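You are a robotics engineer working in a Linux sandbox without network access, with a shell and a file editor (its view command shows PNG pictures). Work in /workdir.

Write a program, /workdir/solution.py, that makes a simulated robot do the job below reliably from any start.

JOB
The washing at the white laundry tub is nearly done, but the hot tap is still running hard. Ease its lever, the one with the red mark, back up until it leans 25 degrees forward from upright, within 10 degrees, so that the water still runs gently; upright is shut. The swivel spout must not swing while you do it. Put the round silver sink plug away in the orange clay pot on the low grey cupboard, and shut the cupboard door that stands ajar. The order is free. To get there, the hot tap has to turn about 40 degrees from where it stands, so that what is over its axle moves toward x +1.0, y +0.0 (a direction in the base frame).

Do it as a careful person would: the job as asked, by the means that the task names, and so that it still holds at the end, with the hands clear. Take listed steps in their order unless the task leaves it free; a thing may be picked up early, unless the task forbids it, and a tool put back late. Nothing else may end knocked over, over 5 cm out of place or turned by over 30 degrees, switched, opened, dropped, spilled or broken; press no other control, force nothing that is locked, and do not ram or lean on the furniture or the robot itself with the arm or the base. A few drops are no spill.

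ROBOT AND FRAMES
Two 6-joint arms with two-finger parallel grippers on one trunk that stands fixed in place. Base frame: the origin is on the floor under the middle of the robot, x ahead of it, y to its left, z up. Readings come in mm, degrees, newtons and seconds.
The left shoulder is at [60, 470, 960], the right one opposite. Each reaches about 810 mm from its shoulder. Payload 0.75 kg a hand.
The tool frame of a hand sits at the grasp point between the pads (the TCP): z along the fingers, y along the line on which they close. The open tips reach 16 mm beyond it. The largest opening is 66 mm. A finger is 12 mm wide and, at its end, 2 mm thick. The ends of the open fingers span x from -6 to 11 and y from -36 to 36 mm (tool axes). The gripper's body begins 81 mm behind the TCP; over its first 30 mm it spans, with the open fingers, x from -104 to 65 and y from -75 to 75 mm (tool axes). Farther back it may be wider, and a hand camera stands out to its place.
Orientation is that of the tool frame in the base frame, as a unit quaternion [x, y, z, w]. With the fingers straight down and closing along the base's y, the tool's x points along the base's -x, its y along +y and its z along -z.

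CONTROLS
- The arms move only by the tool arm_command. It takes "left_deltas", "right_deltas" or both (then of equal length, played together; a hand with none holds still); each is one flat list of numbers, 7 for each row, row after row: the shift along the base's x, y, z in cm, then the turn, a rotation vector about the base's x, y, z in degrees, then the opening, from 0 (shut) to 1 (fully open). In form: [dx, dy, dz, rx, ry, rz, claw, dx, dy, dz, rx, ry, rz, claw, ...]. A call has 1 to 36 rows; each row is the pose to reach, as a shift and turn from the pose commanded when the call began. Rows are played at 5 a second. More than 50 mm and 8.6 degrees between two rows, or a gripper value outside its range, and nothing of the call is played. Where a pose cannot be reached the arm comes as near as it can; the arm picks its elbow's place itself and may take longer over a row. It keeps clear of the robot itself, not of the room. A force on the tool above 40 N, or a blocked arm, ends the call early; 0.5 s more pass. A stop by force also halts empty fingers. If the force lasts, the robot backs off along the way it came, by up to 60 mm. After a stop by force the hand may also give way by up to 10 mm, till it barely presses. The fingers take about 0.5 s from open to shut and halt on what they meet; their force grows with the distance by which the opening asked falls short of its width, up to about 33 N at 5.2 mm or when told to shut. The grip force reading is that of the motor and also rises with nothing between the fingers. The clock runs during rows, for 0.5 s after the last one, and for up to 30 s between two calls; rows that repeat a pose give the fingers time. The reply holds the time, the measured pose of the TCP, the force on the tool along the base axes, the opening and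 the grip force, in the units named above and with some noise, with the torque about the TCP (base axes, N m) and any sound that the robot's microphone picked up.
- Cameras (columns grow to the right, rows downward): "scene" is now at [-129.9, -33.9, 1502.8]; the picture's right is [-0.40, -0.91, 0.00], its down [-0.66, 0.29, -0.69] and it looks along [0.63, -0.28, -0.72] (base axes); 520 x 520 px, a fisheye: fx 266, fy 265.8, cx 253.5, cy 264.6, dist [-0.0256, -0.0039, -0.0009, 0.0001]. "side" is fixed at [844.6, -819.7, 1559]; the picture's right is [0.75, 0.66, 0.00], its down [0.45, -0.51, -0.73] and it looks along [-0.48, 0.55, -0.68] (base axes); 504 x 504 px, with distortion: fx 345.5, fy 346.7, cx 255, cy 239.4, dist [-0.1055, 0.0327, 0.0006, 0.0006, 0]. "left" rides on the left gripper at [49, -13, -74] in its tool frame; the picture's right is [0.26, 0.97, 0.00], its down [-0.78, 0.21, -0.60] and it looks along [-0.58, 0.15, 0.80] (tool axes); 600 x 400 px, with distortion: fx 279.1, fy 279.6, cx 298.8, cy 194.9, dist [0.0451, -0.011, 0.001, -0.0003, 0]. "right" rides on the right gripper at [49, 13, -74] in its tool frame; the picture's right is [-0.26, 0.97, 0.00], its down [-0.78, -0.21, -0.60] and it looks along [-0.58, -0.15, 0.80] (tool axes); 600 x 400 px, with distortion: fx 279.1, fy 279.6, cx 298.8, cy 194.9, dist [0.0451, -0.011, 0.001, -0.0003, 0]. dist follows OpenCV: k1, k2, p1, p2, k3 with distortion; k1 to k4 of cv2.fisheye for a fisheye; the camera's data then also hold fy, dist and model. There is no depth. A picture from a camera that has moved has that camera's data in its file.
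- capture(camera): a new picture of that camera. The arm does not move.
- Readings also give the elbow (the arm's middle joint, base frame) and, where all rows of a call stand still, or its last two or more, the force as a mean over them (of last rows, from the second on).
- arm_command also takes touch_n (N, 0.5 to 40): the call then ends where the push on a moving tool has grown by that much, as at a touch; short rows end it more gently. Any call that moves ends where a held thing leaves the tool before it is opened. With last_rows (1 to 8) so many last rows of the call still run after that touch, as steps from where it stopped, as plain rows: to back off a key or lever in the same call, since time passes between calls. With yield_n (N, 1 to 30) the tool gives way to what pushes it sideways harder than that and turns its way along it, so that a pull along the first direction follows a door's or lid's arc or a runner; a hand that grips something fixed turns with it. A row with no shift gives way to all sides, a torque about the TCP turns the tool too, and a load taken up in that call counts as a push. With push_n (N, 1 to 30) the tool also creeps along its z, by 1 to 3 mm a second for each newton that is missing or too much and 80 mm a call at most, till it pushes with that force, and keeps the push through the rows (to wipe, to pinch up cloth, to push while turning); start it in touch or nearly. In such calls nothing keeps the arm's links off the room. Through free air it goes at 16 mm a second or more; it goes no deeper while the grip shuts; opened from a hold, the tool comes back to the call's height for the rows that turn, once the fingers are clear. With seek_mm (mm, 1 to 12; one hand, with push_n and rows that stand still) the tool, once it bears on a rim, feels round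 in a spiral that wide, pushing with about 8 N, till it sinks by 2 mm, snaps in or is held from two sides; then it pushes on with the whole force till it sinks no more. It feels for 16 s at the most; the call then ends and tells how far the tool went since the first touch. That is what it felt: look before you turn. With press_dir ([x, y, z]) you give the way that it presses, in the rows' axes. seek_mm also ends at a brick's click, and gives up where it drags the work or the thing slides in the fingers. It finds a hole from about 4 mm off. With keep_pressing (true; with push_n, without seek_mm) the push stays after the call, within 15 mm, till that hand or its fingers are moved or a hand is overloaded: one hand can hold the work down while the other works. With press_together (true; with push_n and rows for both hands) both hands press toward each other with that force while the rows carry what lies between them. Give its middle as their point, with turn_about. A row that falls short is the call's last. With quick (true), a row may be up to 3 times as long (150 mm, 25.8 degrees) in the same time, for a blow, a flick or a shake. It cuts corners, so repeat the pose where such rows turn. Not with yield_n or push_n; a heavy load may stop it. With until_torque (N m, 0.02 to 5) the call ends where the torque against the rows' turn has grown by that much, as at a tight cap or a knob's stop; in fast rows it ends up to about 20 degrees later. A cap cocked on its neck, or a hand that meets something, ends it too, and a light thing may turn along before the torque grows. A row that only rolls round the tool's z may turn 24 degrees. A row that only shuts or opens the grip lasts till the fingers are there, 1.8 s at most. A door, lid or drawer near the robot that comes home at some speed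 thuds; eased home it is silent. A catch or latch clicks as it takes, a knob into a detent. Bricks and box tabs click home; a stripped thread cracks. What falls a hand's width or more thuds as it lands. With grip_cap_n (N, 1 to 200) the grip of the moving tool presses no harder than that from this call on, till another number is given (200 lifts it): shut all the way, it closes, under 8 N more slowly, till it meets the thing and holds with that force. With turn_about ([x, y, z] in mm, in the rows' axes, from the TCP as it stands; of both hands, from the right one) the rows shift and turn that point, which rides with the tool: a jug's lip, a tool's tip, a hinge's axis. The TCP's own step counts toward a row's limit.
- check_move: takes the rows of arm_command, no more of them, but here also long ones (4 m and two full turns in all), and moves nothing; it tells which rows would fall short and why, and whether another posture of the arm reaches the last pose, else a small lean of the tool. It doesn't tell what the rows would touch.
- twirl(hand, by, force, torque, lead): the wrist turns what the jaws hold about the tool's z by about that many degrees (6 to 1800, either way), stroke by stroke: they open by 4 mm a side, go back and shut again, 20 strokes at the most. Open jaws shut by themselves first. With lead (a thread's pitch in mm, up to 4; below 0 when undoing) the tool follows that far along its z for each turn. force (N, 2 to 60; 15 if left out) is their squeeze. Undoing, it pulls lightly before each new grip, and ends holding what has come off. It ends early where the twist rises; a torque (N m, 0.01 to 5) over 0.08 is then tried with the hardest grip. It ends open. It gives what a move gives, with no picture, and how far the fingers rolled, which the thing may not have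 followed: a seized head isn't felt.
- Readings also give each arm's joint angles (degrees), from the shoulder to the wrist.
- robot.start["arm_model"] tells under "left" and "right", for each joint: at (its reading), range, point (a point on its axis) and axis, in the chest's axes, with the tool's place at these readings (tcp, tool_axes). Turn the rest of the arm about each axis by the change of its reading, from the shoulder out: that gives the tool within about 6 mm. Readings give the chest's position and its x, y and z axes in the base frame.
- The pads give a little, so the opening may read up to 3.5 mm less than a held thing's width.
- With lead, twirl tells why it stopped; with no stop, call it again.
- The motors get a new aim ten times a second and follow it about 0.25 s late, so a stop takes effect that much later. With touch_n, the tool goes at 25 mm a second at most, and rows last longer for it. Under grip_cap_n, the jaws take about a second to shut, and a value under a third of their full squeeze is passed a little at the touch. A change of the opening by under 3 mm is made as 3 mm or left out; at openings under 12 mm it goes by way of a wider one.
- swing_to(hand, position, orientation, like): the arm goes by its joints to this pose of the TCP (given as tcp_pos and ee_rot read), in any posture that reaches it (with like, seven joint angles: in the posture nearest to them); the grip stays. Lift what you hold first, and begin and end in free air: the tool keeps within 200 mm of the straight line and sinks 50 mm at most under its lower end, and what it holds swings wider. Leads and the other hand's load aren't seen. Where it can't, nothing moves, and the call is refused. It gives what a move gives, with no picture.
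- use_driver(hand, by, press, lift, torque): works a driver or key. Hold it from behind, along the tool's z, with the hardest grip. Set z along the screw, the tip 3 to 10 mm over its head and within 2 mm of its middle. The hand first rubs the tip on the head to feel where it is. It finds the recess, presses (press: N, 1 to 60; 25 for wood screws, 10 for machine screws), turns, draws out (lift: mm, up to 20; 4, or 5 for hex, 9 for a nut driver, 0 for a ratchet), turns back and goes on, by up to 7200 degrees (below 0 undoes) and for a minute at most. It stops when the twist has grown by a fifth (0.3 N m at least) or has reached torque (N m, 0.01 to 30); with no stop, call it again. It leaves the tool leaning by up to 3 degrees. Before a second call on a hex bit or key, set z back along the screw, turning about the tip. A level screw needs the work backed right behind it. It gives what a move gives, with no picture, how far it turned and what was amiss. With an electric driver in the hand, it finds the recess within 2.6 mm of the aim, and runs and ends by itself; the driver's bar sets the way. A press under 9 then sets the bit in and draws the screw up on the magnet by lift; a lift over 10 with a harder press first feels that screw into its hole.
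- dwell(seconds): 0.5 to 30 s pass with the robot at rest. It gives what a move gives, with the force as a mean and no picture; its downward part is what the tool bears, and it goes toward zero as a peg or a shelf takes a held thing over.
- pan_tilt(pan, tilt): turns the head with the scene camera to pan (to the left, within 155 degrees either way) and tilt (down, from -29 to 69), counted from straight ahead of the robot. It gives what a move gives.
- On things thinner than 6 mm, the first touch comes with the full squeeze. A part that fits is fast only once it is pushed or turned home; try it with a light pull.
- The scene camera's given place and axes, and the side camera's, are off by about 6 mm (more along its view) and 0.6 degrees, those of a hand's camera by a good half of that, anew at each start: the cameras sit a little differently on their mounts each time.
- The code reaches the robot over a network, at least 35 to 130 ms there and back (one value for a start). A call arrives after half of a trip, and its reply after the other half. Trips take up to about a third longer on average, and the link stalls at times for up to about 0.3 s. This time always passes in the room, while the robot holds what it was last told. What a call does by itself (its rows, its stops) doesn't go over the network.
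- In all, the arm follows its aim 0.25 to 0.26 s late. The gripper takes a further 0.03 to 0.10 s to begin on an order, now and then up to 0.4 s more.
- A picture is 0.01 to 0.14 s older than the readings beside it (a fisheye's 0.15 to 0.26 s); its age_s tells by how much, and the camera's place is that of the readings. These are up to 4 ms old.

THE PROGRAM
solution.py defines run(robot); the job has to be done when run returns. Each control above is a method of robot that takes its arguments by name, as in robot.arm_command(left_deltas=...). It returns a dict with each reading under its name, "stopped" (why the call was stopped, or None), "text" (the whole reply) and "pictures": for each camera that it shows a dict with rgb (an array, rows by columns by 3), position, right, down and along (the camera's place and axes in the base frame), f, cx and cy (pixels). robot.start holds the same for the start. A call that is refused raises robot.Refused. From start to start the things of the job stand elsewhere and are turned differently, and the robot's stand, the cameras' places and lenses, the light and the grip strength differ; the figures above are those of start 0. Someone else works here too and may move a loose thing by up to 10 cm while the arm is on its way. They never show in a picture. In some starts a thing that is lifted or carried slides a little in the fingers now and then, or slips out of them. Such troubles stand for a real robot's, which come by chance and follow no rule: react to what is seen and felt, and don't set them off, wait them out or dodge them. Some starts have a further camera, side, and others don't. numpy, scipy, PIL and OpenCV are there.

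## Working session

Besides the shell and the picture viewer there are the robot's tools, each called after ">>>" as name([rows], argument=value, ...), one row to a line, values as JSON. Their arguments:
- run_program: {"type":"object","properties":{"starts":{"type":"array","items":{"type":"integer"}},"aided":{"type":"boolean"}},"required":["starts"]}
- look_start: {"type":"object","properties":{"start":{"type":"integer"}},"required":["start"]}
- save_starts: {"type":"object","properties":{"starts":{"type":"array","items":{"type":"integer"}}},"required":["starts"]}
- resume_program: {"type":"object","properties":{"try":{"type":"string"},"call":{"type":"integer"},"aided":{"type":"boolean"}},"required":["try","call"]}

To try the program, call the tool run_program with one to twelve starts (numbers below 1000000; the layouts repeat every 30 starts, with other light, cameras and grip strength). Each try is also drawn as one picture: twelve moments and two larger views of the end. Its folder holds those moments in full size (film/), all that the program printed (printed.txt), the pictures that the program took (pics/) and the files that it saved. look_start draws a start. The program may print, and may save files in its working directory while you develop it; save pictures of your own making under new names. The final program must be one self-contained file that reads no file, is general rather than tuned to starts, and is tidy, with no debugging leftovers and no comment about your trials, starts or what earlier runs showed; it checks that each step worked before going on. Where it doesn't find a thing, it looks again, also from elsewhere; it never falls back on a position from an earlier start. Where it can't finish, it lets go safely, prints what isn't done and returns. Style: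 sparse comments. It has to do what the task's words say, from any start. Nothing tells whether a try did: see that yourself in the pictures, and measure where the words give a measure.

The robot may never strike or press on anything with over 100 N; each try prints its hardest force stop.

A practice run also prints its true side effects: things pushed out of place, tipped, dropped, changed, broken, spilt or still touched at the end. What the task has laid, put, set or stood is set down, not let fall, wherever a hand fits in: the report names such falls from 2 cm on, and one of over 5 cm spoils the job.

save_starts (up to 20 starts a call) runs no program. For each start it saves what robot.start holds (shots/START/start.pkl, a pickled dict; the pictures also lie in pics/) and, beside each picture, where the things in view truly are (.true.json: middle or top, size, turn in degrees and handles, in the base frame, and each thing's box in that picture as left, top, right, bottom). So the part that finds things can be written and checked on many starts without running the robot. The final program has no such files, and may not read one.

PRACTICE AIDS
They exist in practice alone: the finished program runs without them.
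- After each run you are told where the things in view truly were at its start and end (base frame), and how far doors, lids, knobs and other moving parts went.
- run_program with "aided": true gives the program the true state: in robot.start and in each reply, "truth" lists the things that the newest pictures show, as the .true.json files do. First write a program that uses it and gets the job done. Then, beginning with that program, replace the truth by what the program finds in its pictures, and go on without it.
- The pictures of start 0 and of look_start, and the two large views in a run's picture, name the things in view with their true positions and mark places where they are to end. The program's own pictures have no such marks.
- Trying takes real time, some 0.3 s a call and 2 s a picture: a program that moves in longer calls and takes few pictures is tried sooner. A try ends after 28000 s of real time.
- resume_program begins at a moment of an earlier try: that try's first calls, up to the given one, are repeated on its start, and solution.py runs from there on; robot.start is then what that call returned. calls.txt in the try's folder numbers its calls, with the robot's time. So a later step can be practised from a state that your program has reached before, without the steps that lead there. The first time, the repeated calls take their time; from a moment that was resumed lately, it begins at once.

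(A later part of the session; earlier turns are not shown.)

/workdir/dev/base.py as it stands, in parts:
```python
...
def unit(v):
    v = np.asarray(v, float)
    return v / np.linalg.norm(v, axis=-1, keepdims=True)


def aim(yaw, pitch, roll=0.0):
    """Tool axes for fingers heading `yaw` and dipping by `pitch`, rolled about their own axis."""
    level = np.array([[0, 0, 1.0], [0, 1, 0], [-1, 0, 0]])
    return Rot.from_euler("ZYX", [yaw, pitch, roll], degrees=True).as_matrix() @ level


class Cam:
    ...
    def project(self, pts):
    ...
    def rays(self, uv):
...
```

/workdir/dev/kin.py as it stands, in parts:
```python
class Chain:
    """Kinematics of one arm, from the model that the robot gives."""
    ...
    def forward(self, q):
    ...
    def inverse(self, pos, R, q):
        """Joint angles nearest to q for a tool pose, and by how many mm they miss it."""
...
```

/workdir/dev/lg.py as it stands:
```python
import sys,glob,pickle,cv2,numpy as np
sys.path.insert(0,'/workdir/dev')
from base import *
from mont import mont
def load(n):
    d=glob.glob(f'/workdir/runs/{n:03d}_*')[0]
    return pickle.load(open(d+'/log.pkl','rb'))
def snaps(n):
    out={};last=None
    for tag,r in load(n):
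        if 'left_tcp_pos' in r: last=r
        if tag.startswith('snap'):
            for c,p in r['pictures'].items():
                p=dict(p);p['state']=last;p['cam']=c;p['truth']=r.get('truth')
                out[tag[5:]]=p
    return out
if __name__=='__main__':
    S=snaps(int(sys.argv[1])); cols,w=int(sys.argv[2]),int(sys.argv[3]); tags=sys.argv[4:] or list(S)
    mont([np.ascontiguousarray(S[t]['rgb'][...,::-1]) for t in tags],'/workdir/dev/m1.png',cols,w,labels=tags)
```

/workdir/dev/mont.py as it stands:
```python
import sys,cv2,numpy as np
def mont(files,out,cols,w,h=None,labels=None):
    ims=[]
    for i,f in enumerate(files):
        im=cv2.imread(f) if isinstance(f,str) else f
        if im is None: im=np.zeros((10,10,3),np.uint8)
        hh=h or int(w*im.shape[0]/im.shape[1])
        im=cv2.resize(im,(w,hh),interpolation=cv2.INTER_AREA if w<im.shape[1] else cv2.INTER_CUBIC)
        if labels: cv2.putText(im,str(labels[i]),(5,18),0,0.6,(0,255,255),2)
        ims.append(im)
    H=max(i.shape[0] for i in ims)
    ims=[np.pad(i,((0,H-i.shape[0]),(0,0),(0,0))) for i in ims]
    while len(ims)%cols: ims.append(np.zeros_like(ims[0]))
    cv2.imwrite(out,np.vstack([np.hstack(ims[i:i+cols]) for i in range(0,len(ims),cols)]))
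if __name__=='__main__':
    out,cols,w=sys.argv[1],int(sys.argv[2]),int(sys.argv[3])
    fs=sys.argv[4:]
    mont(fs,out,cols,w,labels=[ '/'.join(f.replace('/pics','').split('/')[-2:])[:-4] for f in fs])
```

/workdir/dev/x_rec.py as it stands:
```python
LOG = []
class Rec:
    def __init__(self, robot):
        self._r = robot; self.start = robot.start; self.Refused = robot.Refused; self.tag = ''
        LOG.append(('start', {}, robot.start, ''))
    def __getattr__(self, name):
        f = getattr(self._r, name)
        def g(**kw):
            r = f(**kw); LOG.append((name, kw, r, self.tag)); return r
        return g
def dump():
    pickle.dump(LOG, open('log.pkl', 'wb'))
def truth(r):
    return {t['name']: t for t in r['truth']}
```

>>> run_program(starts=[3,4])

```text
start 3: the program ran to its end; ended at 165 s after 87 calls; force stops 0; side effects: none; picture: runs/004_start3/film.png
truly, at the start (base frame, mm): hot tap middle [815.0, -416.0, 919.0], turned to 65.0 degrees (shut 0.0, open 85.0); plug middle [562.0, 185.0, 813.0], turned -149.0 degrees; clay pot middle [626.0, 60.0, 858.0], turned -180.0 degrees; right low cupboard door middle [391.0, 46.0, 441.0], turned to 25.0 degrees (shut 0.0, open 108.0); tap spout middle [756.0, -480.0, 1130.0], turned to 0.0 degrees (shut 0.0, open 60.0)
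truly, at the end (base frame, mm): hot tap middle [815.0, -416.0, 919.0], turned to 65.0 degrees (shut 0.0, open 85.0); plug middle [562.0, 185.0, 813.0], turned -149.0 degrees; clay pot middle [626.0, 60.0, 858.0], turned -180.0 degrees; right low cupboard door middle [391.0, 46.0, 441.0], turned to 25.0 degrees (shut 0.0, open 108.0); tap spout middle [756.0, -480.0, 1130.0], turned to 0.0 degrees (shut 0.0, open 60.0); sponge middle [626.0, -50.0, 816.0]; cold tap middle [834.0, -544.0, 931.0], turned to 0.0 degrees (shut 0.0, open 85.0); scrubbing brush middle [809.0, 170.0, 842.0], turned -180.0 degrees; microfibre cloth middle [679.0, 429.0, 803.0], its own corners [[849.0, 595.0, 803.0], [525.0, 597.0, 804.0], [517.0, 274.0, 803.0], [840.0, 272.0, 805.0]], 100% lying open; lid middle [640.0, 50.0, 555.0], turned -90.0 degrees
truly, parts that move: hot tap turns from 0 (shut) to 85 (open) degrees: 65 at the start, 65 to 65 on the way, 65 at the end; right low cupboard door turns from 0 (shut) to 108 (open) degrees: 25 at the start, 25 to 25 on the way, 25 at the end; tap spout turns from 0 (shut) to 60 (open) degrees: 0 at the start, 0 to 0 on the way, 0 at the end; cold tap turns from 0 (shut) to 85 (open) degrees: 0 at the start, 0 to 0 on the way, 0 at the end
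left [ 37.2  28.7  62.9  -6.5  61.  175. ] 66.13089838750047
left [  37.2   28.7   62.9   -6.5   61.  -166. ] 0.011396660373179792
3.7 [538.0, 129.5, 1003.5] [37.4, 29.2, 0.0, 63.0, -6.4, 61.5, -165.7] None
right [ 19.9  28.7 112.8  24.8 -54.1 -15.2] 7.502551716362675e-05
t: 85.4
left_tcp_pos: [524.0, 133.1, 972.0]
left_ee_rot: [0.957, -0.191, 0.215, 0.022]
left_contact_force: [11.5, -9.1, -0.6]
left_torque: [0.03, 0.16, 0.02]
left_width: 66.0
left_grasp_force: 0.0
left_joint angles: [39.1, 28.9, 0.0, 69.0, -10.7, 59.2, -159.9]
left_elbow: [213.1, 345.9, 1193.9]
right_tcp_pos: [422.8, -378.8, 1072.8]
right_ee_rot: [-0.002, 0.715, -0.003, 0.7]
right_contact_force: [9.9, 4.2, 0.8]
right_torque: [-0.03, 0.35, 0.25]
right_width: 66.0
right_grasp_force: 0.0
right_joint angles: [29.3, -20.5, 0.0, 148.5, 43.3, -45.6, -33.2]
right_elbow: [16.9, -494.0, 1262.0]
chest position: [-0.1, -0.2, 960.1]
chest axes: [[1.0, 0.0, 0.0], [0.0, 1.0, 0.0], [0.0, 0.0, 1.0]]
head pan, tilt: [16.9, 58.2]
87.2 [616.5, -339.8, 951.1] [20.0, 28.9, 0.0, 113.6, 24.9, -53.7, -15.4] None

start 4: the program ran to its end; ended at 169 s after 87 calls; force stops 0; side effects: none; picture: runs/004_start4/film.png
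truly, at the start (base frame, mm): hot tap middle [815.0, -417.0, 919.0], turned to 65.0 degrees (shut 0.0, open 85.0); plug middle [547.0, 200.0, 813.0], turned -25.0 degrees; clay pot middle [570.0, 27.0, 858.0], turned 180.0 degrees; right low cupboard door middle [391.0, 46.0, 441.0], turned to 25.0 degrees (shut 0.0, open 108.0); tap spout middle [756.0, -480.0, 1130.0], turned to 0.0 degrees (shut 0.0, open 60.0); sponge middle [570.0, -83.0, 816.0]
truly, at the end (base frame, mm): hot tap middle [815.0, -417.0, 919.0], turned to 65.0 degrees (shut 0.0, open 85.0); plug middle [547.0, 200.0, 813.0], turned -25.0 degrees; clay pot middle [570.0, 27.0, 858.0], turned 180.0 degrees; right low cupboard door middle [391.0, 46.0, 441.0], turned to 25.0 degrees (shut 0.0, open 108.0); tap spout middle [756.0, -480.0, 1130.0], turned to 0.0 degrees (shut 0.0, open 60.0); sponge middle [570.0, -83.0, 816.0]; scrubbing brush middle [753.0, 137.0, 842.0], turned 180.0 degrees; cold tap middle [834.0, -544.0, 931.0], turned to 0.0 degrees (shut 0.0, open 85.0); microfibre cloth middle [679.0, 429.0, 803.0], its own corners [[849.0, 594.0, 803.0], [525.0, 596.0, 804.0], [517.0, 273.0, 803.0], [840.0, 271.0, 805.0]], 100% lying open; lid middle [640.0, 50.0, 555.0], turned -90.0 degrees
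truly, parts that move: hot tap turns from 0 (shut) to 85 (open) degrees: 65 at the start, 65 to 65 on the way, 65 at the end; right low cupboard door turns from 0 (shut) to 108 (open) degrees: 25 at the start, 25 to 25 on the way, 25 at the end; tap spout turns from 0 (shut) to 60 (open) degrees: 0 at the start, 0 to 0 on the way, 0 at the end; cold tap turns from 0 (shut) to 85 (open) degrees: 0 at the start, 0 to 0 on the way, 0 at the end
left [ 37.2  28.7  62.9  -6.5  61.1 175. ] 66.2887312233688
left [  37.2   28.7   62.9   -6.6   61.1 -166. ] 0.011359318925047905
3.7 [538.6, 129.0, 1006.1] [37.4, 28.9, 0.0, 63.1, -6.6, 61.1, -165.6] None
right [ 19.8  28.6 112.8  24.8 -54.  -15.2] 7.392642067027782e-05
t: 87.3
left_tcp_pos: [523.5, 133.5, 971.6]
left_ee_rot: [0.958, -0.192, 0.213, 0.022]
left_contact_force: [12.7, -10.0, -0.2]
left_torque: [0.04, 0.25, -0.01]
left_width: 65.9
left_grasp_force: 0.2
left_joint angles: [39.1, 28.9, 0.0, 68.9, -10.4, 59.4, -160.2]
left_elbow: [213.1, 346.0, 1194.1]
right_tcp_pos: [423.2, -378.2, 1070.3]
right_ee_rot: [-0.005, 0.716, -0.004, 0.698]
right_contact_force: [14.0, 4.3, -2.1]
right_torque: [-0.14, 0.38, 0.29]
right_width: 65.9
right_grasp_force: 0.0
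right_joint angles: [29.2, -20.1, 0.0, 148.6, 43.0, -45.6, -33.1]
right_elbow: [19.0, -493.1, 1262.0]
chest position: [0.1, 0.1, 959.9]
chest axes: [[1.0, 0.0, 0.0], [0.0, 1.0, 0.0], [0.0, 0.0, 1.0]]
head pan, tilt: [-0.1, 37.9]
89.1 [616.4, -339.7, 951.9] [20.1, 28.7, 0.0, 113.6, 25.4, -53.6, -15.5] None
```

```bash
cd /workdir/dev; python3 -c "import matplotlib; print(matplotlib.__version__)"; cat > id1.py <<'E'
from lg import *
exec(open('kin.py').read())
np.set_printoptions(linewidth=200,precision=2,suppress=True)
W=230
canvas=np.full((4*W,6*W+0,3),255,np.uint8)
row=0
for n in (4,5):
  LOG=load(n); start=LOG[0][2]
  for side in ('left','right'):
    ch=Chain(start,side); D=[]; fe=[]
    for name,kw,r,_ in LOG[1:]:
        if name=='swing_to' and kw['hand']==side:
            cp=np.array(kw['position'],float);cR=Rot.from_quat(kw['orientation']).as_matrix()
        elif name=='arm_command' and side+'_deltas' in kw:
            d=np.array(kw[side+'_deltas'][-7:]);cp=cp+10*d[:3];cR=Rot.from_rotvec(d[3:6],degrees=True).as_matrix()@cR
        else: continue
        qr=np.array(r[side+'_joint angles'])[ch.used]
        mp=np.array(r[side+'_tcp_pos']);mR=Rot.from_quat(r[side+'_ee_rot']).as_matrix()
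        fe.append(ch.forward(qr)[0]-mp)
        qm,_=ch.inverse(mp,mR,qr);qc,_=ch.inverse(cp,cR,qr)
        J=ch.forward(qm)[2]
        tau=(J[:3].T@r[side+'_contact_force']/1000+J[3:].T@r[side+'_torque']/200)*180/np.pi
        D.append(np.r_[qc,qm,tau])
    D=np.array(D)[(1 if side=='right' else 0):];print(side,'fk err',np.abs(fe).max(0))
    qc,qm,tau=D[:,:6],D[:,6:12],D[:,12:]
    lag=qc-qm
    for j in range(6):
        # play-operator fit
        best=None
        for lo in np.arange(-1.6,.3,.02):
            for hi in np.arange(lo,1.6,.02):
                pred=np.clip(qc[1:,j]-qm[:-1,j],lo,hi)
                e=np.sqrt(np.mean((pred-lag[1:,j])**2))
                if best is None or e<best[0]:best=(e,lo,hi)
        k=np.polyfit(lag[:,j],tau[:,j],1)
        print(' j',j,'rms %.3f lo %.2f hi %.2f'%best,'tau/lag',k,'res %.2f'%np.std(np.polyval(k,lag[:,j])-tau[:,j]))
        x0,y0=j*W+W//2,row*W+W//2
        cv2.line(canvas,(x0-110,y0),(x0+110,y0),(200,200,200));cv2.line(canvas,(x0,y0-110),(x0,y0+110),(200,200,200))
        for i,(a,b) in enumerate(zip(qc[1:,j]-qm[:-1,j],lag[1:,j])):
            cv2.circle(canvas,(int(x0+np.clip(a,-4,4)*27),int(y0-b*70)),2,(0,0,255) if i<20 else (255,0,0),-1)
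    row+=1
cv2.imwrite('m1.png',canvas)
E
python3 id1.py
```

```text
left fk err [0.5  0.84 0.83]
 j 0 rms 0.081 lo -0.16 hi 0.14 tau/lag [-1.5  -0.08] res 0.52
 j 1 rms 0.654 lo -1.60 hi -0.28 tau/lag [0.58 2.32] res 2.09
 j 2 rms 0.359 lo -0.92 hi 0.08 tau/lag [-7.2  -2.34] res 3.26
 j 3 rms 0.152 lo -0.22 hi 0.20 tau/lag [0.13 0.05] res 0.14
 j 4 rms 0.313 lo -0.34 hi 0.12 tau/lag [3.04 1.01] res 3.52
 j 5 rms 0.203 lo -0.18 hi 0.20 tau/lag [-0.01  0.01] res 0.04
right fk err [0.61 0.77 0.99]
 j 0 rms 0.117 lo -0.20 hi 0.16 tau/lag [-0.79 -0.28] res 0.81
 j 1 rms 0.379 lo -1.60 hi -0.28 tau/lag [-3.82 -3.81] res 0.69
 j 2 rms 0.149 lo -0.82 hi 0.06 tau/lag [-2.59 -0.07] res 1.08
 j 3 rms 0.312 lo -0.26 hi 0.16 tau/lag [-0.07  0.22] res 0.39
 j 4 rms 0.196 lo -0.44 hi 0.12 tau/lag [-0.05  0.3 ] res 1.15
 j 5 rms 0.176 lo -0.26 hi 0.22 tau/lag [ 0.01 -0.01] res 0.05Traceback (most recent call last):
  File "<string>", line 1, in <module>
    import matplotlib; print(matplotlib.__version__)
    ^^^^^^^^^^^^^^^^^
ModuleNotFoundError: No module named 'matplotlib'
Traceback (most recent call last):
  File "/workdir/dev/id1.py", line 8, in <module>
    LOG=load(n); start=LOG[0][2]
  File "/workdir/dev/lg.py", line 6, in load
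    d=glob.glob(f'/workdir/runs/{n:03d}_*')[0]
      ~~~~~~~~~~~~~~~~~~~~~~~~~~~~~~~~~~~~~^^^
IndexError: list index out of range
```

View /workdir/dev/m1.png

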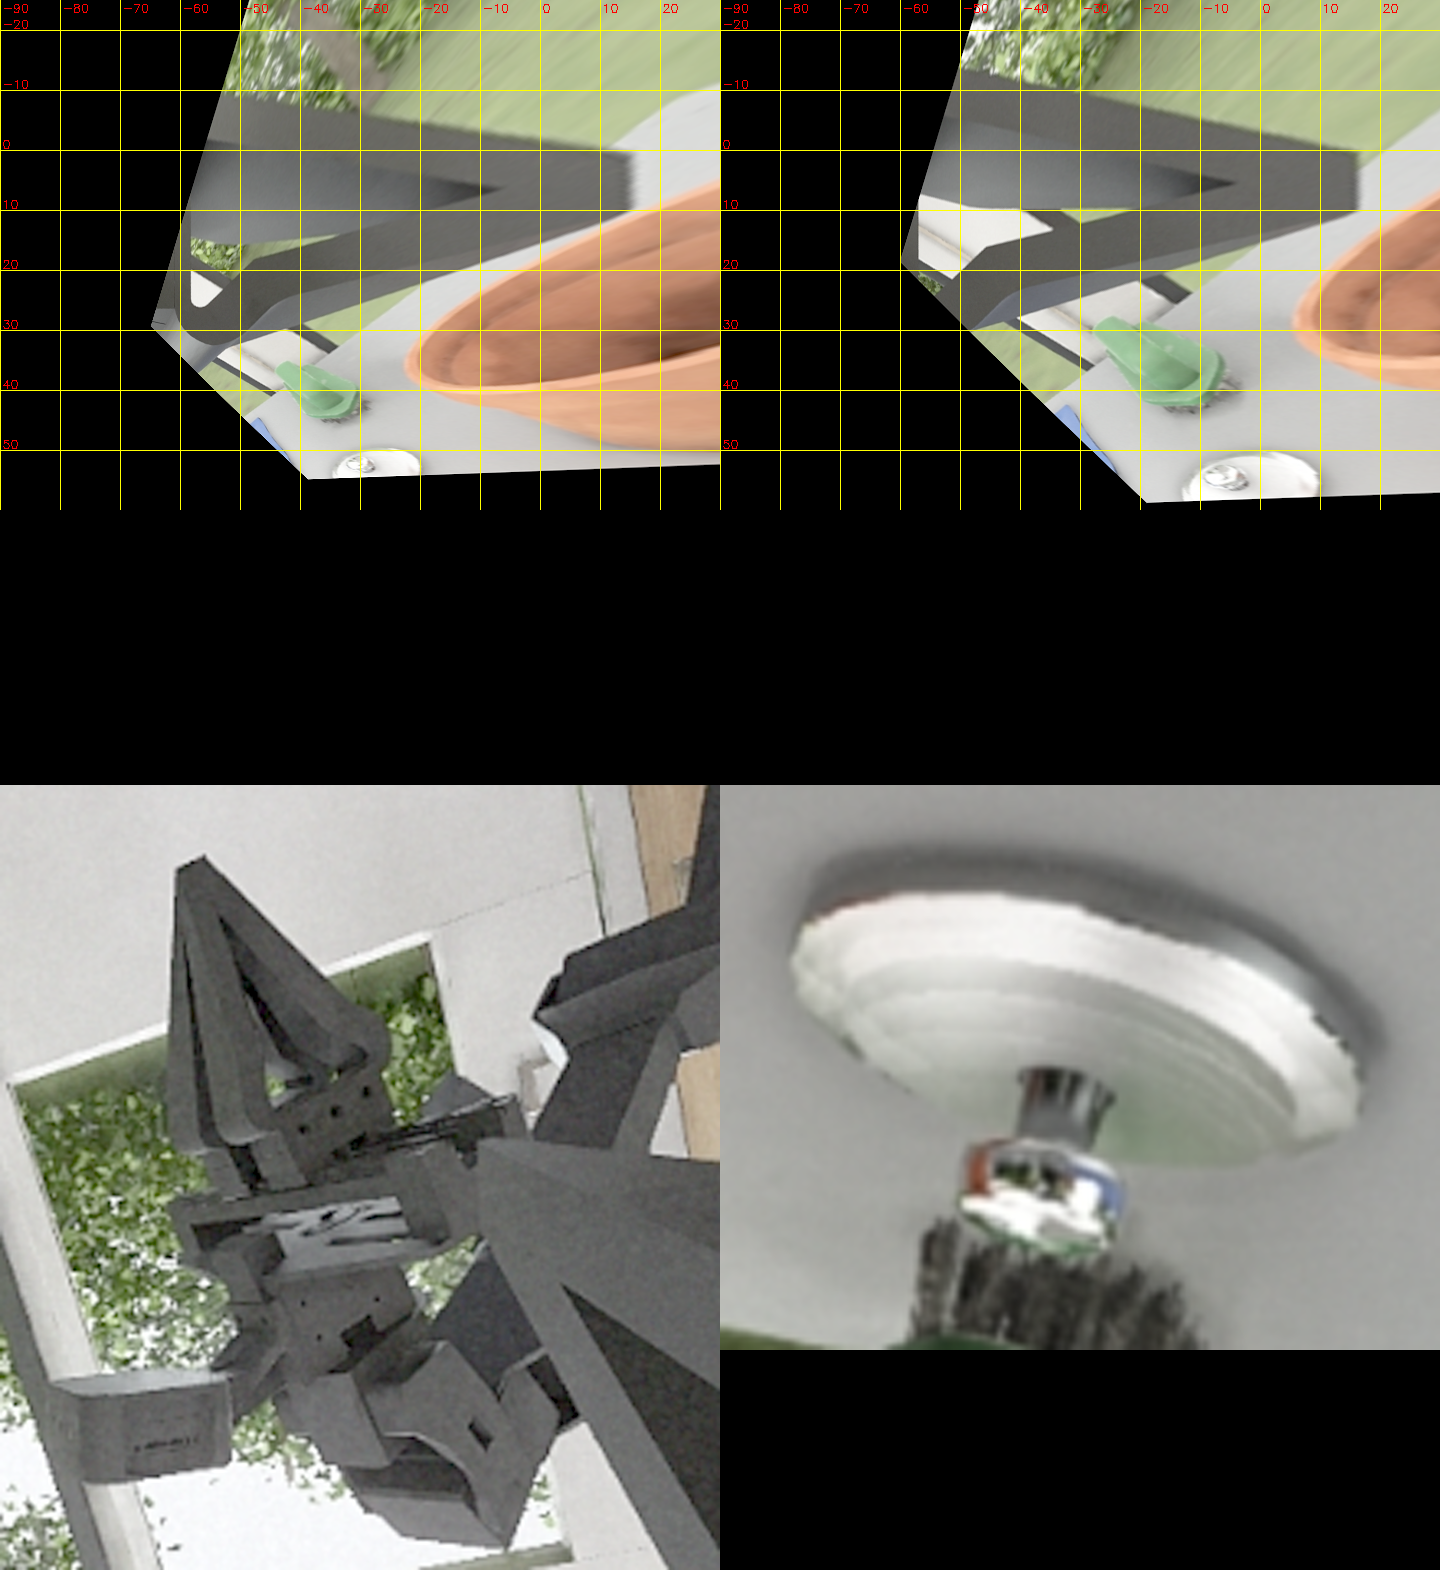

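```bash
cd /workdir/dev; python3 - <<'E'
s=open('lg.py').read()
s=s.replace("""def load(n):
    d=glob.glob(f'/workdir/runs/{n:03d}_*')[0]""","""def load(n,s='*'):
    d=sorted(glob.glob(f'/workdir/runs/{n:03d}_start{s}'))[0]""")
open('lg.py','w').write(s)
s=open('id1.py').read()
s=s.replace("for n in (4,5):\n  LOG=load(n)","for n in (3,4):\n  LOG=load(4,n)")
s=s.replace("    lag=qc-qm\n","    lag=qc-qm\n    if n==3 and side=='left':\n        for i in range(1,26): print((qc[i]-qc[i-1]),lag[i],tau[i,:3])\n")
s=s[:s.index("    for j in range(6):")]+"    row+=1\n"
open('id1b.py','w').write(s)
E
python3 id1b.py
```

```text
left fk err [0.5  0.84 0.83]
[-0.3   2.55 -0.86  2.28 -1.74  2.54] [-0.19 -0.49 -0.38  0.26 -0.68  0.08] [-0.27  1.51  5.04]
[-0.29  0.3  -0.76  0.32  1.01 -1.1 ] [-0.23 -0.52 -0.43  0.16 -0.48 -0.03] [-0.3   2.19  6.57]
[-0.06  2.75 -5.61  1.23  3.09 -0.19] [-0.15 -0.19 -1.42  0.38  0.72 -0.02] [0.18 3.16 7.13]
[ 0.8  -6.68 12.65 -2.17 -7.15  0.34] [ 0.07 -2.33 -0.21 -0.11 -0.16 -0.17] [-0.22 -0.57 -6.08]
[ 0.17  0.6  -1.99 -0.42  1.94  0.25] [ 0.22 -1.71 -1.01 -0.38 -0.05  0.22] [-0.9   4.11  4.48]
[-0.    1.24 -0.9  -0.16 -0.01 -0.5 ] [ 0.08 -0.43 -0.8   0.03 -0.06 -0.14] [-0.11  2.42  6.41]
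[-2.29 -3.3  -1.7   1.54  4.11 -4.95] [-0.21 -3.05 -0.18  0.2  -0.1  -0.28] [0.2  4.97 3.63]
[ 0.32  0.37 -0.4  -0.81  0.06  0.52] [ 0.14 -2.74 -0.3  -0.27 -0.28  0.31] [-0.    2.84  0.69]
[-0.65 -2.02  2.1   1.93  0.18 -1.94] [-0.07 -2.35 -0.35  0.03  0.2  -0.14] [ 0.47  0.27 -3.6 ]
[ 4.38  4.66 -2.72 -5.89 -2.03  4.5 ] [ 0.35 -0.15 -1.04 -0.27 -0.15  0.34] [-0.87  1.65  6.12]
[ 0.42  0.22  0.39 -0.63 -0.63  0.86] [ 0.23 -0.19 -0.52 -0.17 -0.26  0.3 ] [-0.96 -1.51  0.14]
[-0.45 -2.24  4.19  0.43 -2.2   1.03] [-0.14 -2.44  0.27  0.3  -0.28  0.28] [ 1.43 -1.65 -6.27]
[-3.33 -0.97 -0.44  2.21  2.43  0.7 ] [-0.25 -2.43 -0.37  0.15  0.24  0.25] [ 0.73  0.17 -3.93]
[-0.19  0.82 -1.79  0.01  1.    0.04] [-0.12 -1.54 -0.63 -0.05 -0.04  0.13] [-0.69  2.97  4.76]
[ 0.31 -0.93  0.94 -1.86 -0.02  1.05] [ 0.15 -2.48 -0.2  -0.19  0.11  0.13] [ 0.15 -1.   -6.19]
[-1.22  6.41 -6.81  1.96  3.5  -3.18] [-0.35  0.25 -2.02  0.5   0.65 -0.58] [-0.35  3.12  7.11]
[-0.12 -1.15  1.25 -0.14  0.05 -0.49] [-0.05 -0.96 -0.55 -0.12 -0.22  0.22] [0.27 3.14 5.7 ]
[-0.84  0.14  0.6  -0.29 -0.77  0.33] [-0.04 -0.87  0.17 -0.33 -0.58  0.32] [ 0.08 -0.63  0.76]
[ 2.08 -8.01  9.51  5.73 -6.17 -4.55] [-0.01 -2.55  0.08  0.25 -0.01 -0.43] [ 0.52 -0.61 -5.47]
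[-0.52  0.36 -1.32  1.27  0.98 -1.29] [-0.17 -2.12 -0.93  0.4   0.12 -0.4 ] [-0.06  3.96  3.6 ]
[ 0.37 -0.68 -0.41 -0.33  0.7  -0.27] [ 0.13 -2.7  -0.61  0.22 -0.09 -0.29] [0.18 5.06 3.97]
[  0.94  10.1  -10.7   -4.8    1.52   6.12] [-0.01 -0.38 -0.93 -0.17  0.05 -0.02] [-0.65  2.32  6.06]
[-0.31  0.71 -0.94  0.42  0.46 -0.24] [-0.16 -0.28 -1.17  0.05  0.47 -0.04] [-0.36  3.09  7.15]
[-0.58  2.83 -5.37  1.16  3.23 -1.87] [-0.25 -0.18 -1.34  0.25  0.34 -0.4 ] [0.08 2.99 7.19]
[  1.13 -10.02  17.66  -6.16  -7.14   5.09] [ 0.15 -2.67  0.45 -0.19 -0.67  0.37] [ 0.2  -1.39 -6.38]
right fk err [0.61 0.77 0.99]
left fk err [0.6  0.63 0.92]
right fk err [0.5  0.7  0.85]
```

```bash
cd /workdir; cat > dev/x4.py <<'E'
def run(robot):
    robot = Rec(robot)
    try:
        for side, p0, R0, like in (('left', [560, 190, 900], aim(-18, 64, 180), [30, 40, 0, 70, -10, 50, -165]), ('left', [600, 80, 1000], aim(-25, 58, 180), [35, 40, 0, 40, 0, 70, -168])):
            ch = Chain(robot.start, side)
            q, e = ch.inverse(np.array(p0, float), R0, np.array(like)[ch.used]); print(side, q.round(1), e)
            like = np.zeros(7); like[ch.used] = q
            if p0[2] < 950: robot.swing_to(hand=side, position=[500, 220, 1050], orientation=Rot.from_matrix(R0).as_quat().tolist(), like=like.tolist())
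            else: robot.swing_to(hand=side, position=[540, 200, 1020], orientation=Rot.from_matrix(R0).as_quat().tolist(), like=like.tolist())
            r = robot.swing_to(hand=side, position=p0, orientation=Rot.from_matrix(R0).as_quat().tolist(), like=like.tolist())
            robot.capture(camera=side)
            cp, cR = np.array(p0, float), R0
            sg = np.array([.4, -1, 1, .5, .7, .5])
            for k, (s, n) in enumerate([(.3, 1)] * 12 + [(0, 3)] + [(-.3, 1)] * 12 + [(0, 3), (4, 10), (0, 3), (-4, 10), (0, 3), (4, 2), (0, 3), (-4, 2), (0, 3)]):
                rows = []
                for i in range(1, n + 1):
                    tp, tR, _ = ch.forward(q + sg * s * i / n)
                    rows.append([*((tp - cp) / 10), *Rot.from_matrix(tR @ cR.T).as_rotvec(degrees=True), 1])
                q = q + sg * s
                r = robot.arm_command(**{side + '_deltas': [float(x) for row in rows for x in row]})
                cp, cR = tp, tR
                qm, _ = ch.inverse(np.array(r[side + '_tcp_pos']), Rot.from_quat(r[side + '_ee_rot']).as_matrix(), q)
                print(s, n, r['t'], (q - qm).round(2), r[side + '_contact_force'], r['stopped'] or '')
    finally:
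        dump()
E
cat dev/base.py dev/kin.py dev/x_rec.py dev/x4.py > solution.py
```

```text
(no output)
```

>>> run_program(starts=[6], aided=true)

```text
start 6: the program ran to its end; ended at 80 s after 74 calls; force stops 0; side effects: none; picture: runs/005_start6/film.png
truly, at the start (base frame, mm): hot tap middle [815.0, -416.0, 919.0], turned to 65.0 degrees (shut 0.0, open 85.0); plug middle [542.0, 191.0, 813.0], turned -35.0 degrees; clay pot middle [614.0, 60.0, 858.0], turned -180.0 degrees; right low cupboard door middle [391.0, 46.0, 441.0], turned to 25.0 degrees (shut 0.0, open 108.0); tap spout middle [756.0, -480.0, 1130.0], turned to 0.0 degrees (shut 0.0, open 60.0)
truly, at the end (base frame, mm): hot tap middle [815.0, -416.0, 919.0], turned to 65.0 degrees (shut 0.0, open 85.0); plug middle [542.0, 191.0, 813.0], turned -35.0 degrees; clay pot middle [614.0, 60.0, 858.0], turned -180.0 degrees; right low cupboard door middle [391.0, 46.0, 441.0], turned to 25.0 degrees (shut 0.0, open 108.0); tap spout middle [756.0, -480.0, 1130.0], turned to 0.0 degrees (shut 0.0, open 60.0); sponge middle [614.0, -50.0, 816.0]; scrubbing brush middle [797.0, 170.0, 842.0], turned -180.0 degrees; microfibre cloth middle [679.0, 429.0, 803.0], its own corners [[849.0, 595.0, 803.0], [525.0, 597.0, 804.0], [517.0, 274.0, 803.0], [840.0, 272.0, 805.0]], 100% lying open; lid middle [640.0, 50.0, 555.0], turned -90.0 degrees
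truly, parts that move: hot tap turns from 0 (shut) to 85 (open) degrees: 65 at the start, 65 to 65 on the way, 65 at the end; right low cupboard door turns from 0 (shut) to 108 (open) degrees: 25 at the start, 25 to 25 on the way, 25 at the end; tap spout turns from 0 (shut) to 60 (open) degrees: 0 at the start, 0 to 0 on the way, 0 at the end
-0.19] [-16.5, 10.2, 1.3] 
0 3 41.0 [-0.32 -0.31 -0.53  0.02 -0.59 -0.2 ] [-14.8, 8.0, 0.8] 
left [  37.9   50.7   26.8   -7.2   71.3 -166.8] 0.013277827432924204
0.3 1 45.1 [ 0.11 -0.86 -0.51  0.1   0.13  0.08] [10.6, -8.4, 5.8] 
0.3 1 45.9 [ 0.15 -1.09  0.04  0.01 -0.37  0.09] [-24.8, 19.9, -8.6] 
0.3 1 47.0 [ 0.12 -1.45 -1.32  0.21  0.54 -0.12] [8.5, -6.7, 1.3] 
0.3 1 47.8 [ 0.18 -1.68 -0.85  0.11  0.5   0.02] [4.2, -4.2, 0.1] 
0.3 1 48.8 [ 0.2  -1.98  0.26 -0.16 -0.56  0.06] [-14.8, 11.8, -7.8] 
0.3 1 49.6 [ 0.2  -2.48  0.35  0.15 -0.39 -0.08] [13.4, -9.9, 3.1] 
0.3 1 50.6 [ 0.1  -2.62 -0.78  0.08  0.44 -0.04] [22.2, -19.0, 2.2] 
0.3 1 51.4 [ 0.2  -2.43 -1.22 -0.05  0.65  0.21] [30.2, -23.2, 5.5] 
0.3 1 52.3 [ 0.25 -2.59 -0.76 -0.05  0.13  0.21] [-7.3, 5.4, -8.9] 
0.3 1 53.1 [ 0.19 -2.85 -0.48  0.18  0.3   0.18] [25.3, -19.5, 4.7] 
0.3 1 54.0 [ 0.23 -3.    0.68  0.1  -0.78  0.25] [-9.1, 8.6, -9.1] 
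0.3 1 54.9 [ 0.21 -3.18  0.36  0.12 -0.26  0.2 ] [13.6, -10.0, -0.9] 
0 3 56.1 [ 0.19 -3.18  0.46  0.12 -0.36  0.19] [12.2, -9.1, -1.5] 
-0.3 1 57.0 [ 0.1  -2.82  0.49 -0.05 -0.67  0.12] [-9.8, 7.6, -8.5] 
-0.3 1 57.9 [-0.02 -2.73  0.19 -0.22 -0.41  0.07] [9.5, -8.1, -0.2] 
-0.3 1 58.7 [-0.1  -2.11  0.49 -0.25 -0.71  0.03] [-17.7, 13.3, -8.7] 
-0.3 1 59.6 [-0.09 -1.83  0.5  -0.39 -0.97  0.17] [-18.1, 14.2, -7.3] 
-0.3 1 60.4 [-0.1  -1.71  1.19 -0.2  -0.97 -0.03] [9.9, -9.2, 7.3] 
-0.3 1 61.3 [-0.08 -1.13  0.29 -0.31 -0.8   0.15] [-19.5, 14.4, -5.0] 
-0.3 1 62.1 [-0.04 -1.28  0.84 -0.3  -1.12  0.21] [-12.1, 9.3, -1.3] 
-0.3 1 63.0 [ 0.02 -1.2  -0.4  -0.45 -0.05  0.1 ] [9.3, -8.3, 5.1] 
-0.3 1 63.8 [-0.1  -1.04 -0.67 -0.    0.09  0.03] [14.5, -11.8, 6.4] 
-0.3 1 64.7 [-0.12 -0.84 -0.12 -0.13 -0.36  0.09] [-26.3, 20.1, -8.0] 
-0.3 1 65.6 [-0.19 -0.63 -0.39 -0.1  -0.07 -0.03] [-0.9, 1.1, 4.2] 
-0.3 1 66.5 [-0.12 -0.8  -0.22 -0.25 -0.46  0.26] [-26.8, 20.1, -7.6] 
0 3 67.8 [-0.14 -0.65 -0.5  -0.16 -0.23  0.09] [-24.1, 18.0, -5.6] 
4 10 70.5 [ 0.17 -3.2  -0.05 -0.13  0.33  0.07] [28.4, -22.9, 4.2] 
0 3 71.8 [ 0.12 -3.02 -0.15 -0.06  0.07  0.01] [28.6, -22.1, 4.9] 
-4 10 74.5 [-0.07 -0.89  0.14 -0.41 -0.8   0.2 ] [-11.8, 8.1, -1.0] 
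0 3 75.7 [-0.03 -0.65 -0.4  -0.47 -0.33  0.23] [-10.7, 6.6, -0.2] 
4 2 76.8 [ 0.22 -2.84 -0.62  0.3   0.84 -0.05] [28.6, -22.9, 4.1] 
0 3 78.0 [ 0.18 -2.77 -0.73  0.37  0.74 -0.09] [27.9, -22.6, 4.0] 
-4 2 79.1 [-0.12 -0.35 -0.99 -0.16 -0.28 -0.28] [-25.9, 20.6, -7.3] 
0 3 80.3 [-0.08 -0.56 -0.61 -0.22 -0.19 -0.11] [-23.5, 17.5, -5.3]
```

```bash
cd /workdir; head -40 runs/005_start6/printed.txt
```

```text
left [  31.3   31.3   79.3   -8.3   44.2 -162.1] 5.2430761609231855e-05
0.3 1 5.9 [ 0.03 -0.76 -0.3  -0.29 -0.14  0.41] [-2.6, 1.0, 2.3] 
0.3 1 6.9 [ 0.15 -0.99 -0.24  0.1   0.18  0.17] [0.7, 0.1, 0.7] 
0.3 1 7.7 [ 0.16 -1.35  0.09  0.02 -0.02  0.36] [10.2, -5.4, 1.7] 
0.3 1 8.6 [ 0.18 -1.61 -0.12  0.23  0.28 -0.27] [12.5, -6.3, 1.0] 
0.3 1 9.4 [ 0.26 -1.9   0.04 -0.16  0.32  0.15] [13.3, -6.7, -0.9] 
0.3 1 10.3 [ 0.22 -2.23  0.02  0.08  0.33  0.19] [13.9, -7.3, -2.6] 
0.3 1 11.1 [ 0.21 -2.44  0.12 -0.28  0.21  0.26] [14.4, -7.7, -4.0] 
0.3 1 12.0 [ 0.26 -2.53 -0.12 -0.2   0.13  0.59] [18.3, -10.5, -2.8] 
0.3 1 12.8 [ 0.22 -2.64 -0.1  -0.14  0.35  0.51] [18.4, -10.2, -3.0] 
0.3 1 13.7 [ 0.12 -2.79  0.06 -0.   -0.07 -0.01] [11.5, -5.7, -5.6] 
0.3 1 14.5 [ 0.05 -2.6   0.13  0.01  0.06  0.05] [17.8, -10.6, -2.6] 
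0.3 1 15.4 [ 0.05 -2.69  0.15  0.18  0.22 -0.05] [19.3, -10.3, -3.6] 
0 3 16.7 [ 0.03 -2.63  0.08  0.19  0.24 -0.07] [17.3, -10.0, -4.0] 
-0.3 1 17.5 [-0.08 -2.3  -0.26  0.03  0.03 -0.22] [4.8, -2.5, -5.2] 
-0.3 1 18.4 [-0.19 -1.99 -0.51 -0.16 -0.23 -0.21] [-3.5, 1.6, -5.6] 
-0.3 1 19.2 [-0.29 -1.65 -0.67  0.1  -0.4  -0.31] [-8.3, 5.5, -4.1] 
-0.3 1 20.1 [-0.23 -1.35 -0.83 -0.02 -0.11 -0.42] [-4.9, 1.9, -2.0] 
-0.3 1 21.1 [-0.13 -1.05 -0.62 -0.19 -0.33 -0.3 ] [-12.1, 6.5, -2.8] 
-0.3 1 21.9 [-0.14 -0.75 -0.78 -0.17 -0.38  0.05] [-12.9, 7.6, -1.0] 
-0.3 1 22.9 [-0.07 -0.46 -0.62 -0.35 -0.54  0.24] [-13.0, 7.2, 1.6] 
-0.3 1 23.8 [-0.13 -0.4  -0.59 -0.3  -0.67  0.16] [-16.9, 9.0, 0.5] 
-0.3 1 24.7 [-0.2  -0.39 -0.72 -0.06 -0.49 -0.29] [-17.1, 9.3, -0.5] 
-0.3 1 25.5 [-0.21 -0.38 -0.77 -0.09 -0.6  -0.29] [-16.0, 9.0, 1.3] 
-0.3 1 26.4 [-0.18 -0.26 -0.89  0.17  0.07 -0.2 ] [-8.1, 5.1, 1.6] 
-0.3 1 27.3 [-0.17 -0.52 -0.43  0.03 -0.37 -0.08] [-18.1, 10.0, -0.6] 
0 3 28.6 [-0.11 -0.52 -0.42 -0.14 -0.3   0.09] [-8.5, 5.1, 2.1] 
4 10 31.2 [ 0.15 -2.57 -0.02  0.18  0.38 -0.04] [17.6, -10.4, -4.0] 
0 3 32.5 [ 0.14 -2.55 -0.04  0.11  0.28 -0.02] [16.7, -9.4, -3.8] 
-4 10 35.1 [-0.04 -0.42 -0.56 -0.47 -0.53  0.11] [-15.9, 9.4, 1.2] 
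0 3 36.4 [-0.02 -0.4  -0.55 -0.35 -0.35  0.05] [-15.4, 8.4, 0.5] 
4 2 37.4 [ 0.17 -2.74  0.43  0.15 -0.05  0.26] [17.7, -10.1, -4.1] 
0 3 38.7 [ 0.16 -2.66  0.34  0.11 -0.14  0.16] [16.0, -10.6, -4.6] 
-4 2 39.8 [-0.33 -0.22 -0.74 -0.03 -0.58 -0.19] [-16.5, 10.2, 1.3] 
0 3 41.0 [-0.32 -0.31 -0.53  0.02 -0.59 -0.2 ] [-14.8, 8.0, 0.8] 
left [  37.9   50.7   26.8   -7.2   71.3 -166.8] 0.013277827432924204
0.3 1 45.1 [ 0.11 -0.86 -0.51  0.1   0.13  0.08] [10.6, -8.4, 5.8] 
0.3 1 45.9 [ 0.15 -1.09  0.04  0.01 -0.37  0.09] [-24.8, 19.9, -8.6] 
0.3 1 47.0 [ 0.12 -1.45 -1.32  0.21  0.54 -0.12] [8.5, -6.7, 1.3] 
0.3 1 47.8 [ 0.18 -1.68 -0.85  0.11  0.5   0.02] [4.2, -4.2, 0.1] 
```

```bash
cd /workdir/dev; cat > g2.py <<'E'
from lg import *
S=snaps(3)
def red(rgb):
    f=rgb.astype(float)+10
    s=np.clip((f[...,0]-np.maximum(f[...,1],f[...,2]))/f[...,0]-.3,0,1)*(f[...,0]>70)
    s=cv2.GaussianBlur(s,(0,0),1.5)
    v,u=np.unravel_index(s.argmax(),s.shape)
    w=s[v-12:v+13,u-12:u+13];Y,X=np.mgrid[v-12:v+13,u-12:u+13]
    return np.array([(w*X).sum(),(w*Y).sum()])/w.sum()
ims=[]
for tag in ('tap4','tap3'):
    p=S[tag];c=Cam(p)
    uv=red(p['rgb']);d=c.rays(uv);m=np.array([834,-402,910.])
    rng=np.linalg.norm(m-c.pos);print(tag,uv,c.pos+d*rng-m)
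    c.pos=m-d*rng
    s=4
    Z,Y=np.meshgrid(np.arange(1040,840,-1/s),np.arange(-380,-580,-1/s),indexing='ij')
    uv=c.project(np.stack([Z*0+834,Y,Z],-1)).astype(np.float32)
    im=cv2.remap(p['rgb'][...,::-1],uv[...,0],uv[...,1],cv2.INTER_CUBIC)
    for z in range(840,1040,20):
        cv2.line(im,(0,(1040-z)*s),(999,(1040-z)*s),(0,255,255),1);cv2.putText(im,str(z),(2,(1040-z)*s-2),0,.4,(0,0,255))
    for y in range(-580,-380,20):
        cv2.line(im,((-380-y)*s,0),((-380-y)*s,999),(0,255,255),1);cv2.putText(im,str(y),((-380-y)*s+2,12),0,.4,(0,0,255))
    ims.append(im)
mont(ims,'/workdir/dev/m1.png',2,800)
E
python3 g2.py
```

```text
tap4 [328.60492309 111.89622728] [-0.38266736 -2.51100431  0.02761939]
tap3 [337.70748375 129.05334119] [ 0.26385694 -2.44867578  4.23835558]
```

View /workdir/dev/m1.png

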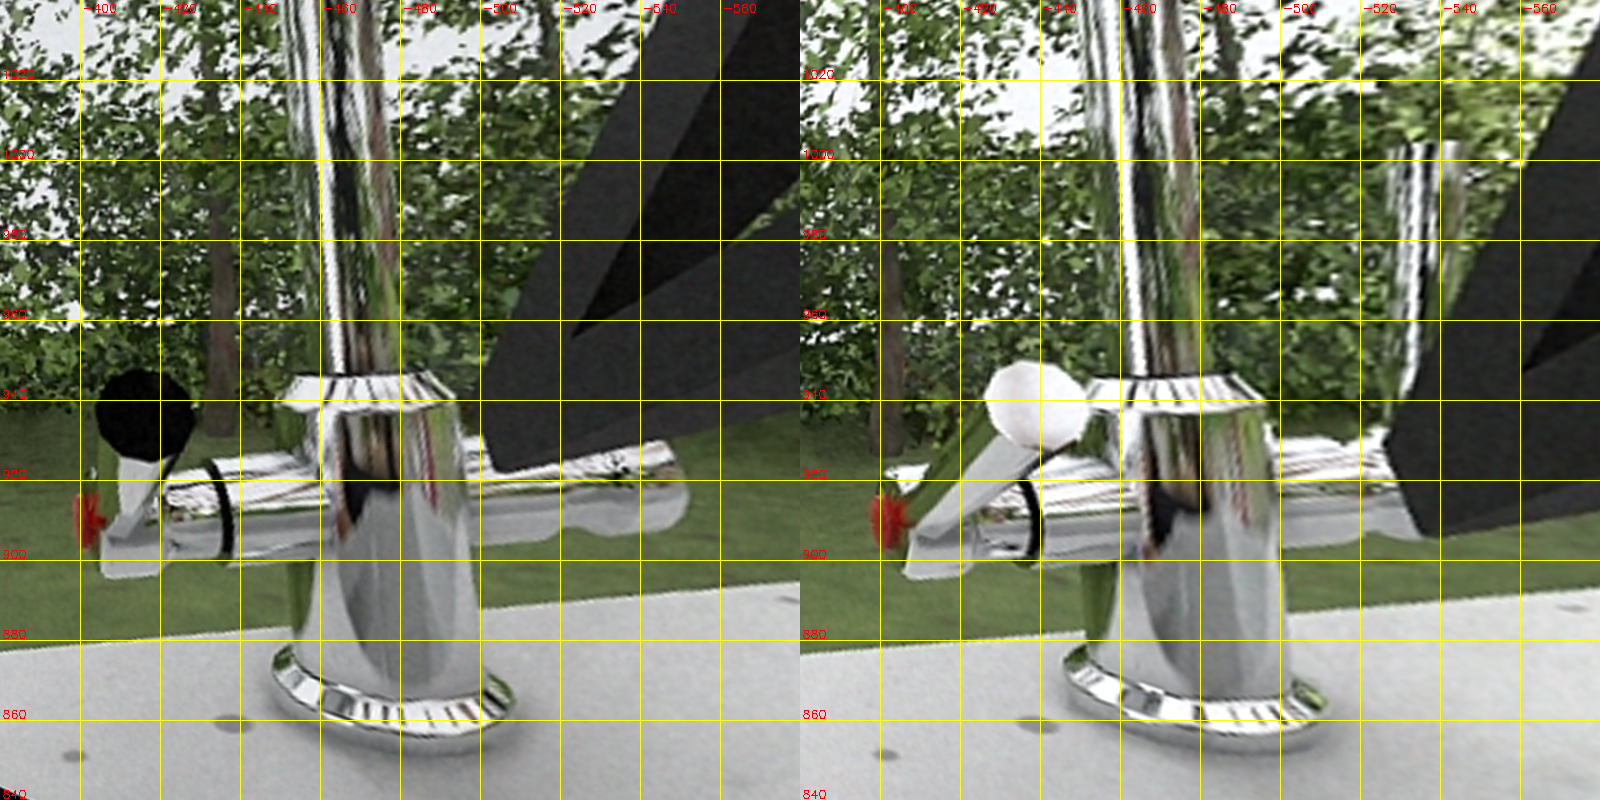

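```bash
cd /workdir/dev; cat > g3.py <<'E'
from lg import *
from scipy.optimize import least_squares
from scipy.ndimage import map_coordinates
np.set_printoptions(linewidth=200,precision=2,suppress=True)
def toolcam(p,st,side):
    R=Rot.from_quat(st[side+'_ee_rot']).as_matrix();t=np.array(st[side+'_tcp_pos'])
    c=Cam(p);c.pos=R.T@(c.pos-t);c.R=R.T@c.R;return c
data=[]
for s in range(20):
    d=pickle.load(open(f'../shots/{s}/start.pkl','rb'))
    for side in('left','right'):
        p=d['pictures'][side];c=toolcam(p,d,side)
        g=cv2.GaussianBlur(np.log(p['rgb'].max(2).astype(np.float32)+20),(0,0),.8)
        data.append((s,side,c,g))
print([ (round(x[2].K[0,0]),round(x[2].K[0,2]),round(x[2].K[1,2])) for x in data[::4]])
# geometry: x_lo, x_hi at tip, slope lo, outer edge dx/dz, dy/dz, tip thickness, tip z
def edges(G,sg,w=33):
    xl,xh,sl,sh,sy,th=G
    A=np.array([xl,sg*w,16]);B=np.array([xh,sg*w,16]);C=np.array([xh,sg*(w+th),16])
    return [(A+[-sl*35,0,-35],A),(A,B),(C,C+[sh*35,sg*sy*35,-35])]
def pts(c,G,off):
    P=[];N=[]
    for sg in(-1,1):
        for (a,b),n in zip(edges(G,sg),(14,8,14)):
            t=np.linspace(.12,.88,n)[:,None]
            uv=c.project(a+(b-a)*t-off);tn=unit(uv[-1]-uv[0]);P.append(uv);N.append(np.tile(sg*np.array([tn[1],-tn[0]]),(n,1)))
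    return np.vstack(P),np.vstack(N)
G=np.array([-2.5,6.5,.18,.24,.3,2.])
offs=[]
for s,side,c,g in data:
    gx,gy=cv2.Sobel(g,5,1,0)/8,cv2.Sobel(g,5,0,1)/8
    best=(-9,None)
    for ox in np.arange(-8,8.1,1):
      for oy in np.arange(-8,8.1,1):
        for oz in np.arange(-9,9.1,3):
            o=np.array([ox,oy,oz])
            if (ox+oy)%2: continue
            P,N=pts(c,G,o)
            v=(map_coordinates(g,(P+4*N)[:,::-1].T,order=1)-map_coordinates(g,(P-4*N)[:,::-1].T,order=1)).clip(-.5,.5).mean()
            if v>best[0]:best=(v,o)
    offs.append(best[1])
offs=np.array(offs,float)
for it,rad in enumerate((8,6,4,3,3)):
    obs=[]
    for (s,side,c,g),o in zip(data,offs):
        P,N=pts(c,G,o);t=np.arange(-rad,rad+.1,.25)
        pr=map_coordinates(np.exp(g),(P[:,None]+N[:,None]*t[:,None])[...,::-1].reshape(-1,2).T,order=1).reshape(len(P),-1)
        dd=np.gradient(pr,axis=1);k=dd.argmax(1);obs.append((P+N*t[k][:,None],N,dd.max(1)>1))
    def res(x):
        r=[]
        for i,((s,side,c,g),(Q,N,ok)) in enumerate(zip(data,obs)):
            P,_=pts(c,np.r_[x[:5],2],x[5+3*i:8+3*i]);r.append(((P-Q)*N).sum(1)*ok)
        return np.r_[np.concatenate(r),x[5:]/6]
    r=least_squares(res,np.r_[G[:5],offs.ravel()],loss='soft_l1',f_scale=.5,max_nfev=6)
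    G=np.r_[r.x[:5],2];offs=r.x[5:].reshape(-1,3);print(G,np.median(np.abs(r.fun)))
print(offs.mean(0),offs.std(0));print(offs[:16].reshape(-1,6))
ims=[]
for (s,side,c,g),o in list(zip(data,offs))[:6]:
    im=cv2.resize(c.rgb[60:260,130:470,::-1],None,fx=2,fy=2)
    for p in pts(c,G,o)[0]: cv2.circle(im,tuple(((p-[130,60])*2+.5).round().astype(int)),1,(0,0,255),-1)
    ims.append(im)
mont(ims,'m1.png',3,500)
E
time python3 g3.py
```

```text
[(279, 299, 195), (279, 299, 195), (279, 299, 195), (279, 299, 195), (279, 299, 195), (279, 299, 195), (279, 299, 195), (279, 299, 195), (279, 299, 195), (279, 299, 195)]
[-3.12  6.92  0.17  0.22  0.28  2.  ] 1.0025269801925747
[-3.12  6.92  0.17  0.22  0.28  2.  ] 0.9999999999999974
[-3.12  6.92  0.17  0.22  0.28  2.  ] 0.9999999999999921
[-3.12  6.92  0.17  0.22  0.28  2.  ] 0.9999999999999857
[-3.12  6.92  0.17  0.22  0.28  2.  ] 0.9999999999999857
[-1.72  0.48 -0.71] [2.36 2.12 2.85]
[[-0.98 -1.23  0.29  0.94  2.88 -6.03]
 [-0.72 -2.69 -0.14 -0.64  0.73  2.99]
 [-2.93 -0.65 -0.19 -1.17 -1.41  2.73]
 [-6.89  1.57  2.81 -2.24 -0.11 -2.88]
 [-6.41  2.24  5.71 -5.04 -0.38  0.  ]
 [-1.11  1.44 -3.11  0.7   2.73 -3.31]
 [-1.29 -0.17 -2.78 -2.86  0.68  0.18]
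 [-2.28 -1.01 -2.84 -1.52 -0.39 -0.13]]
real	0m33.969s
user	0m33.098s
sys	0m0.340s
```

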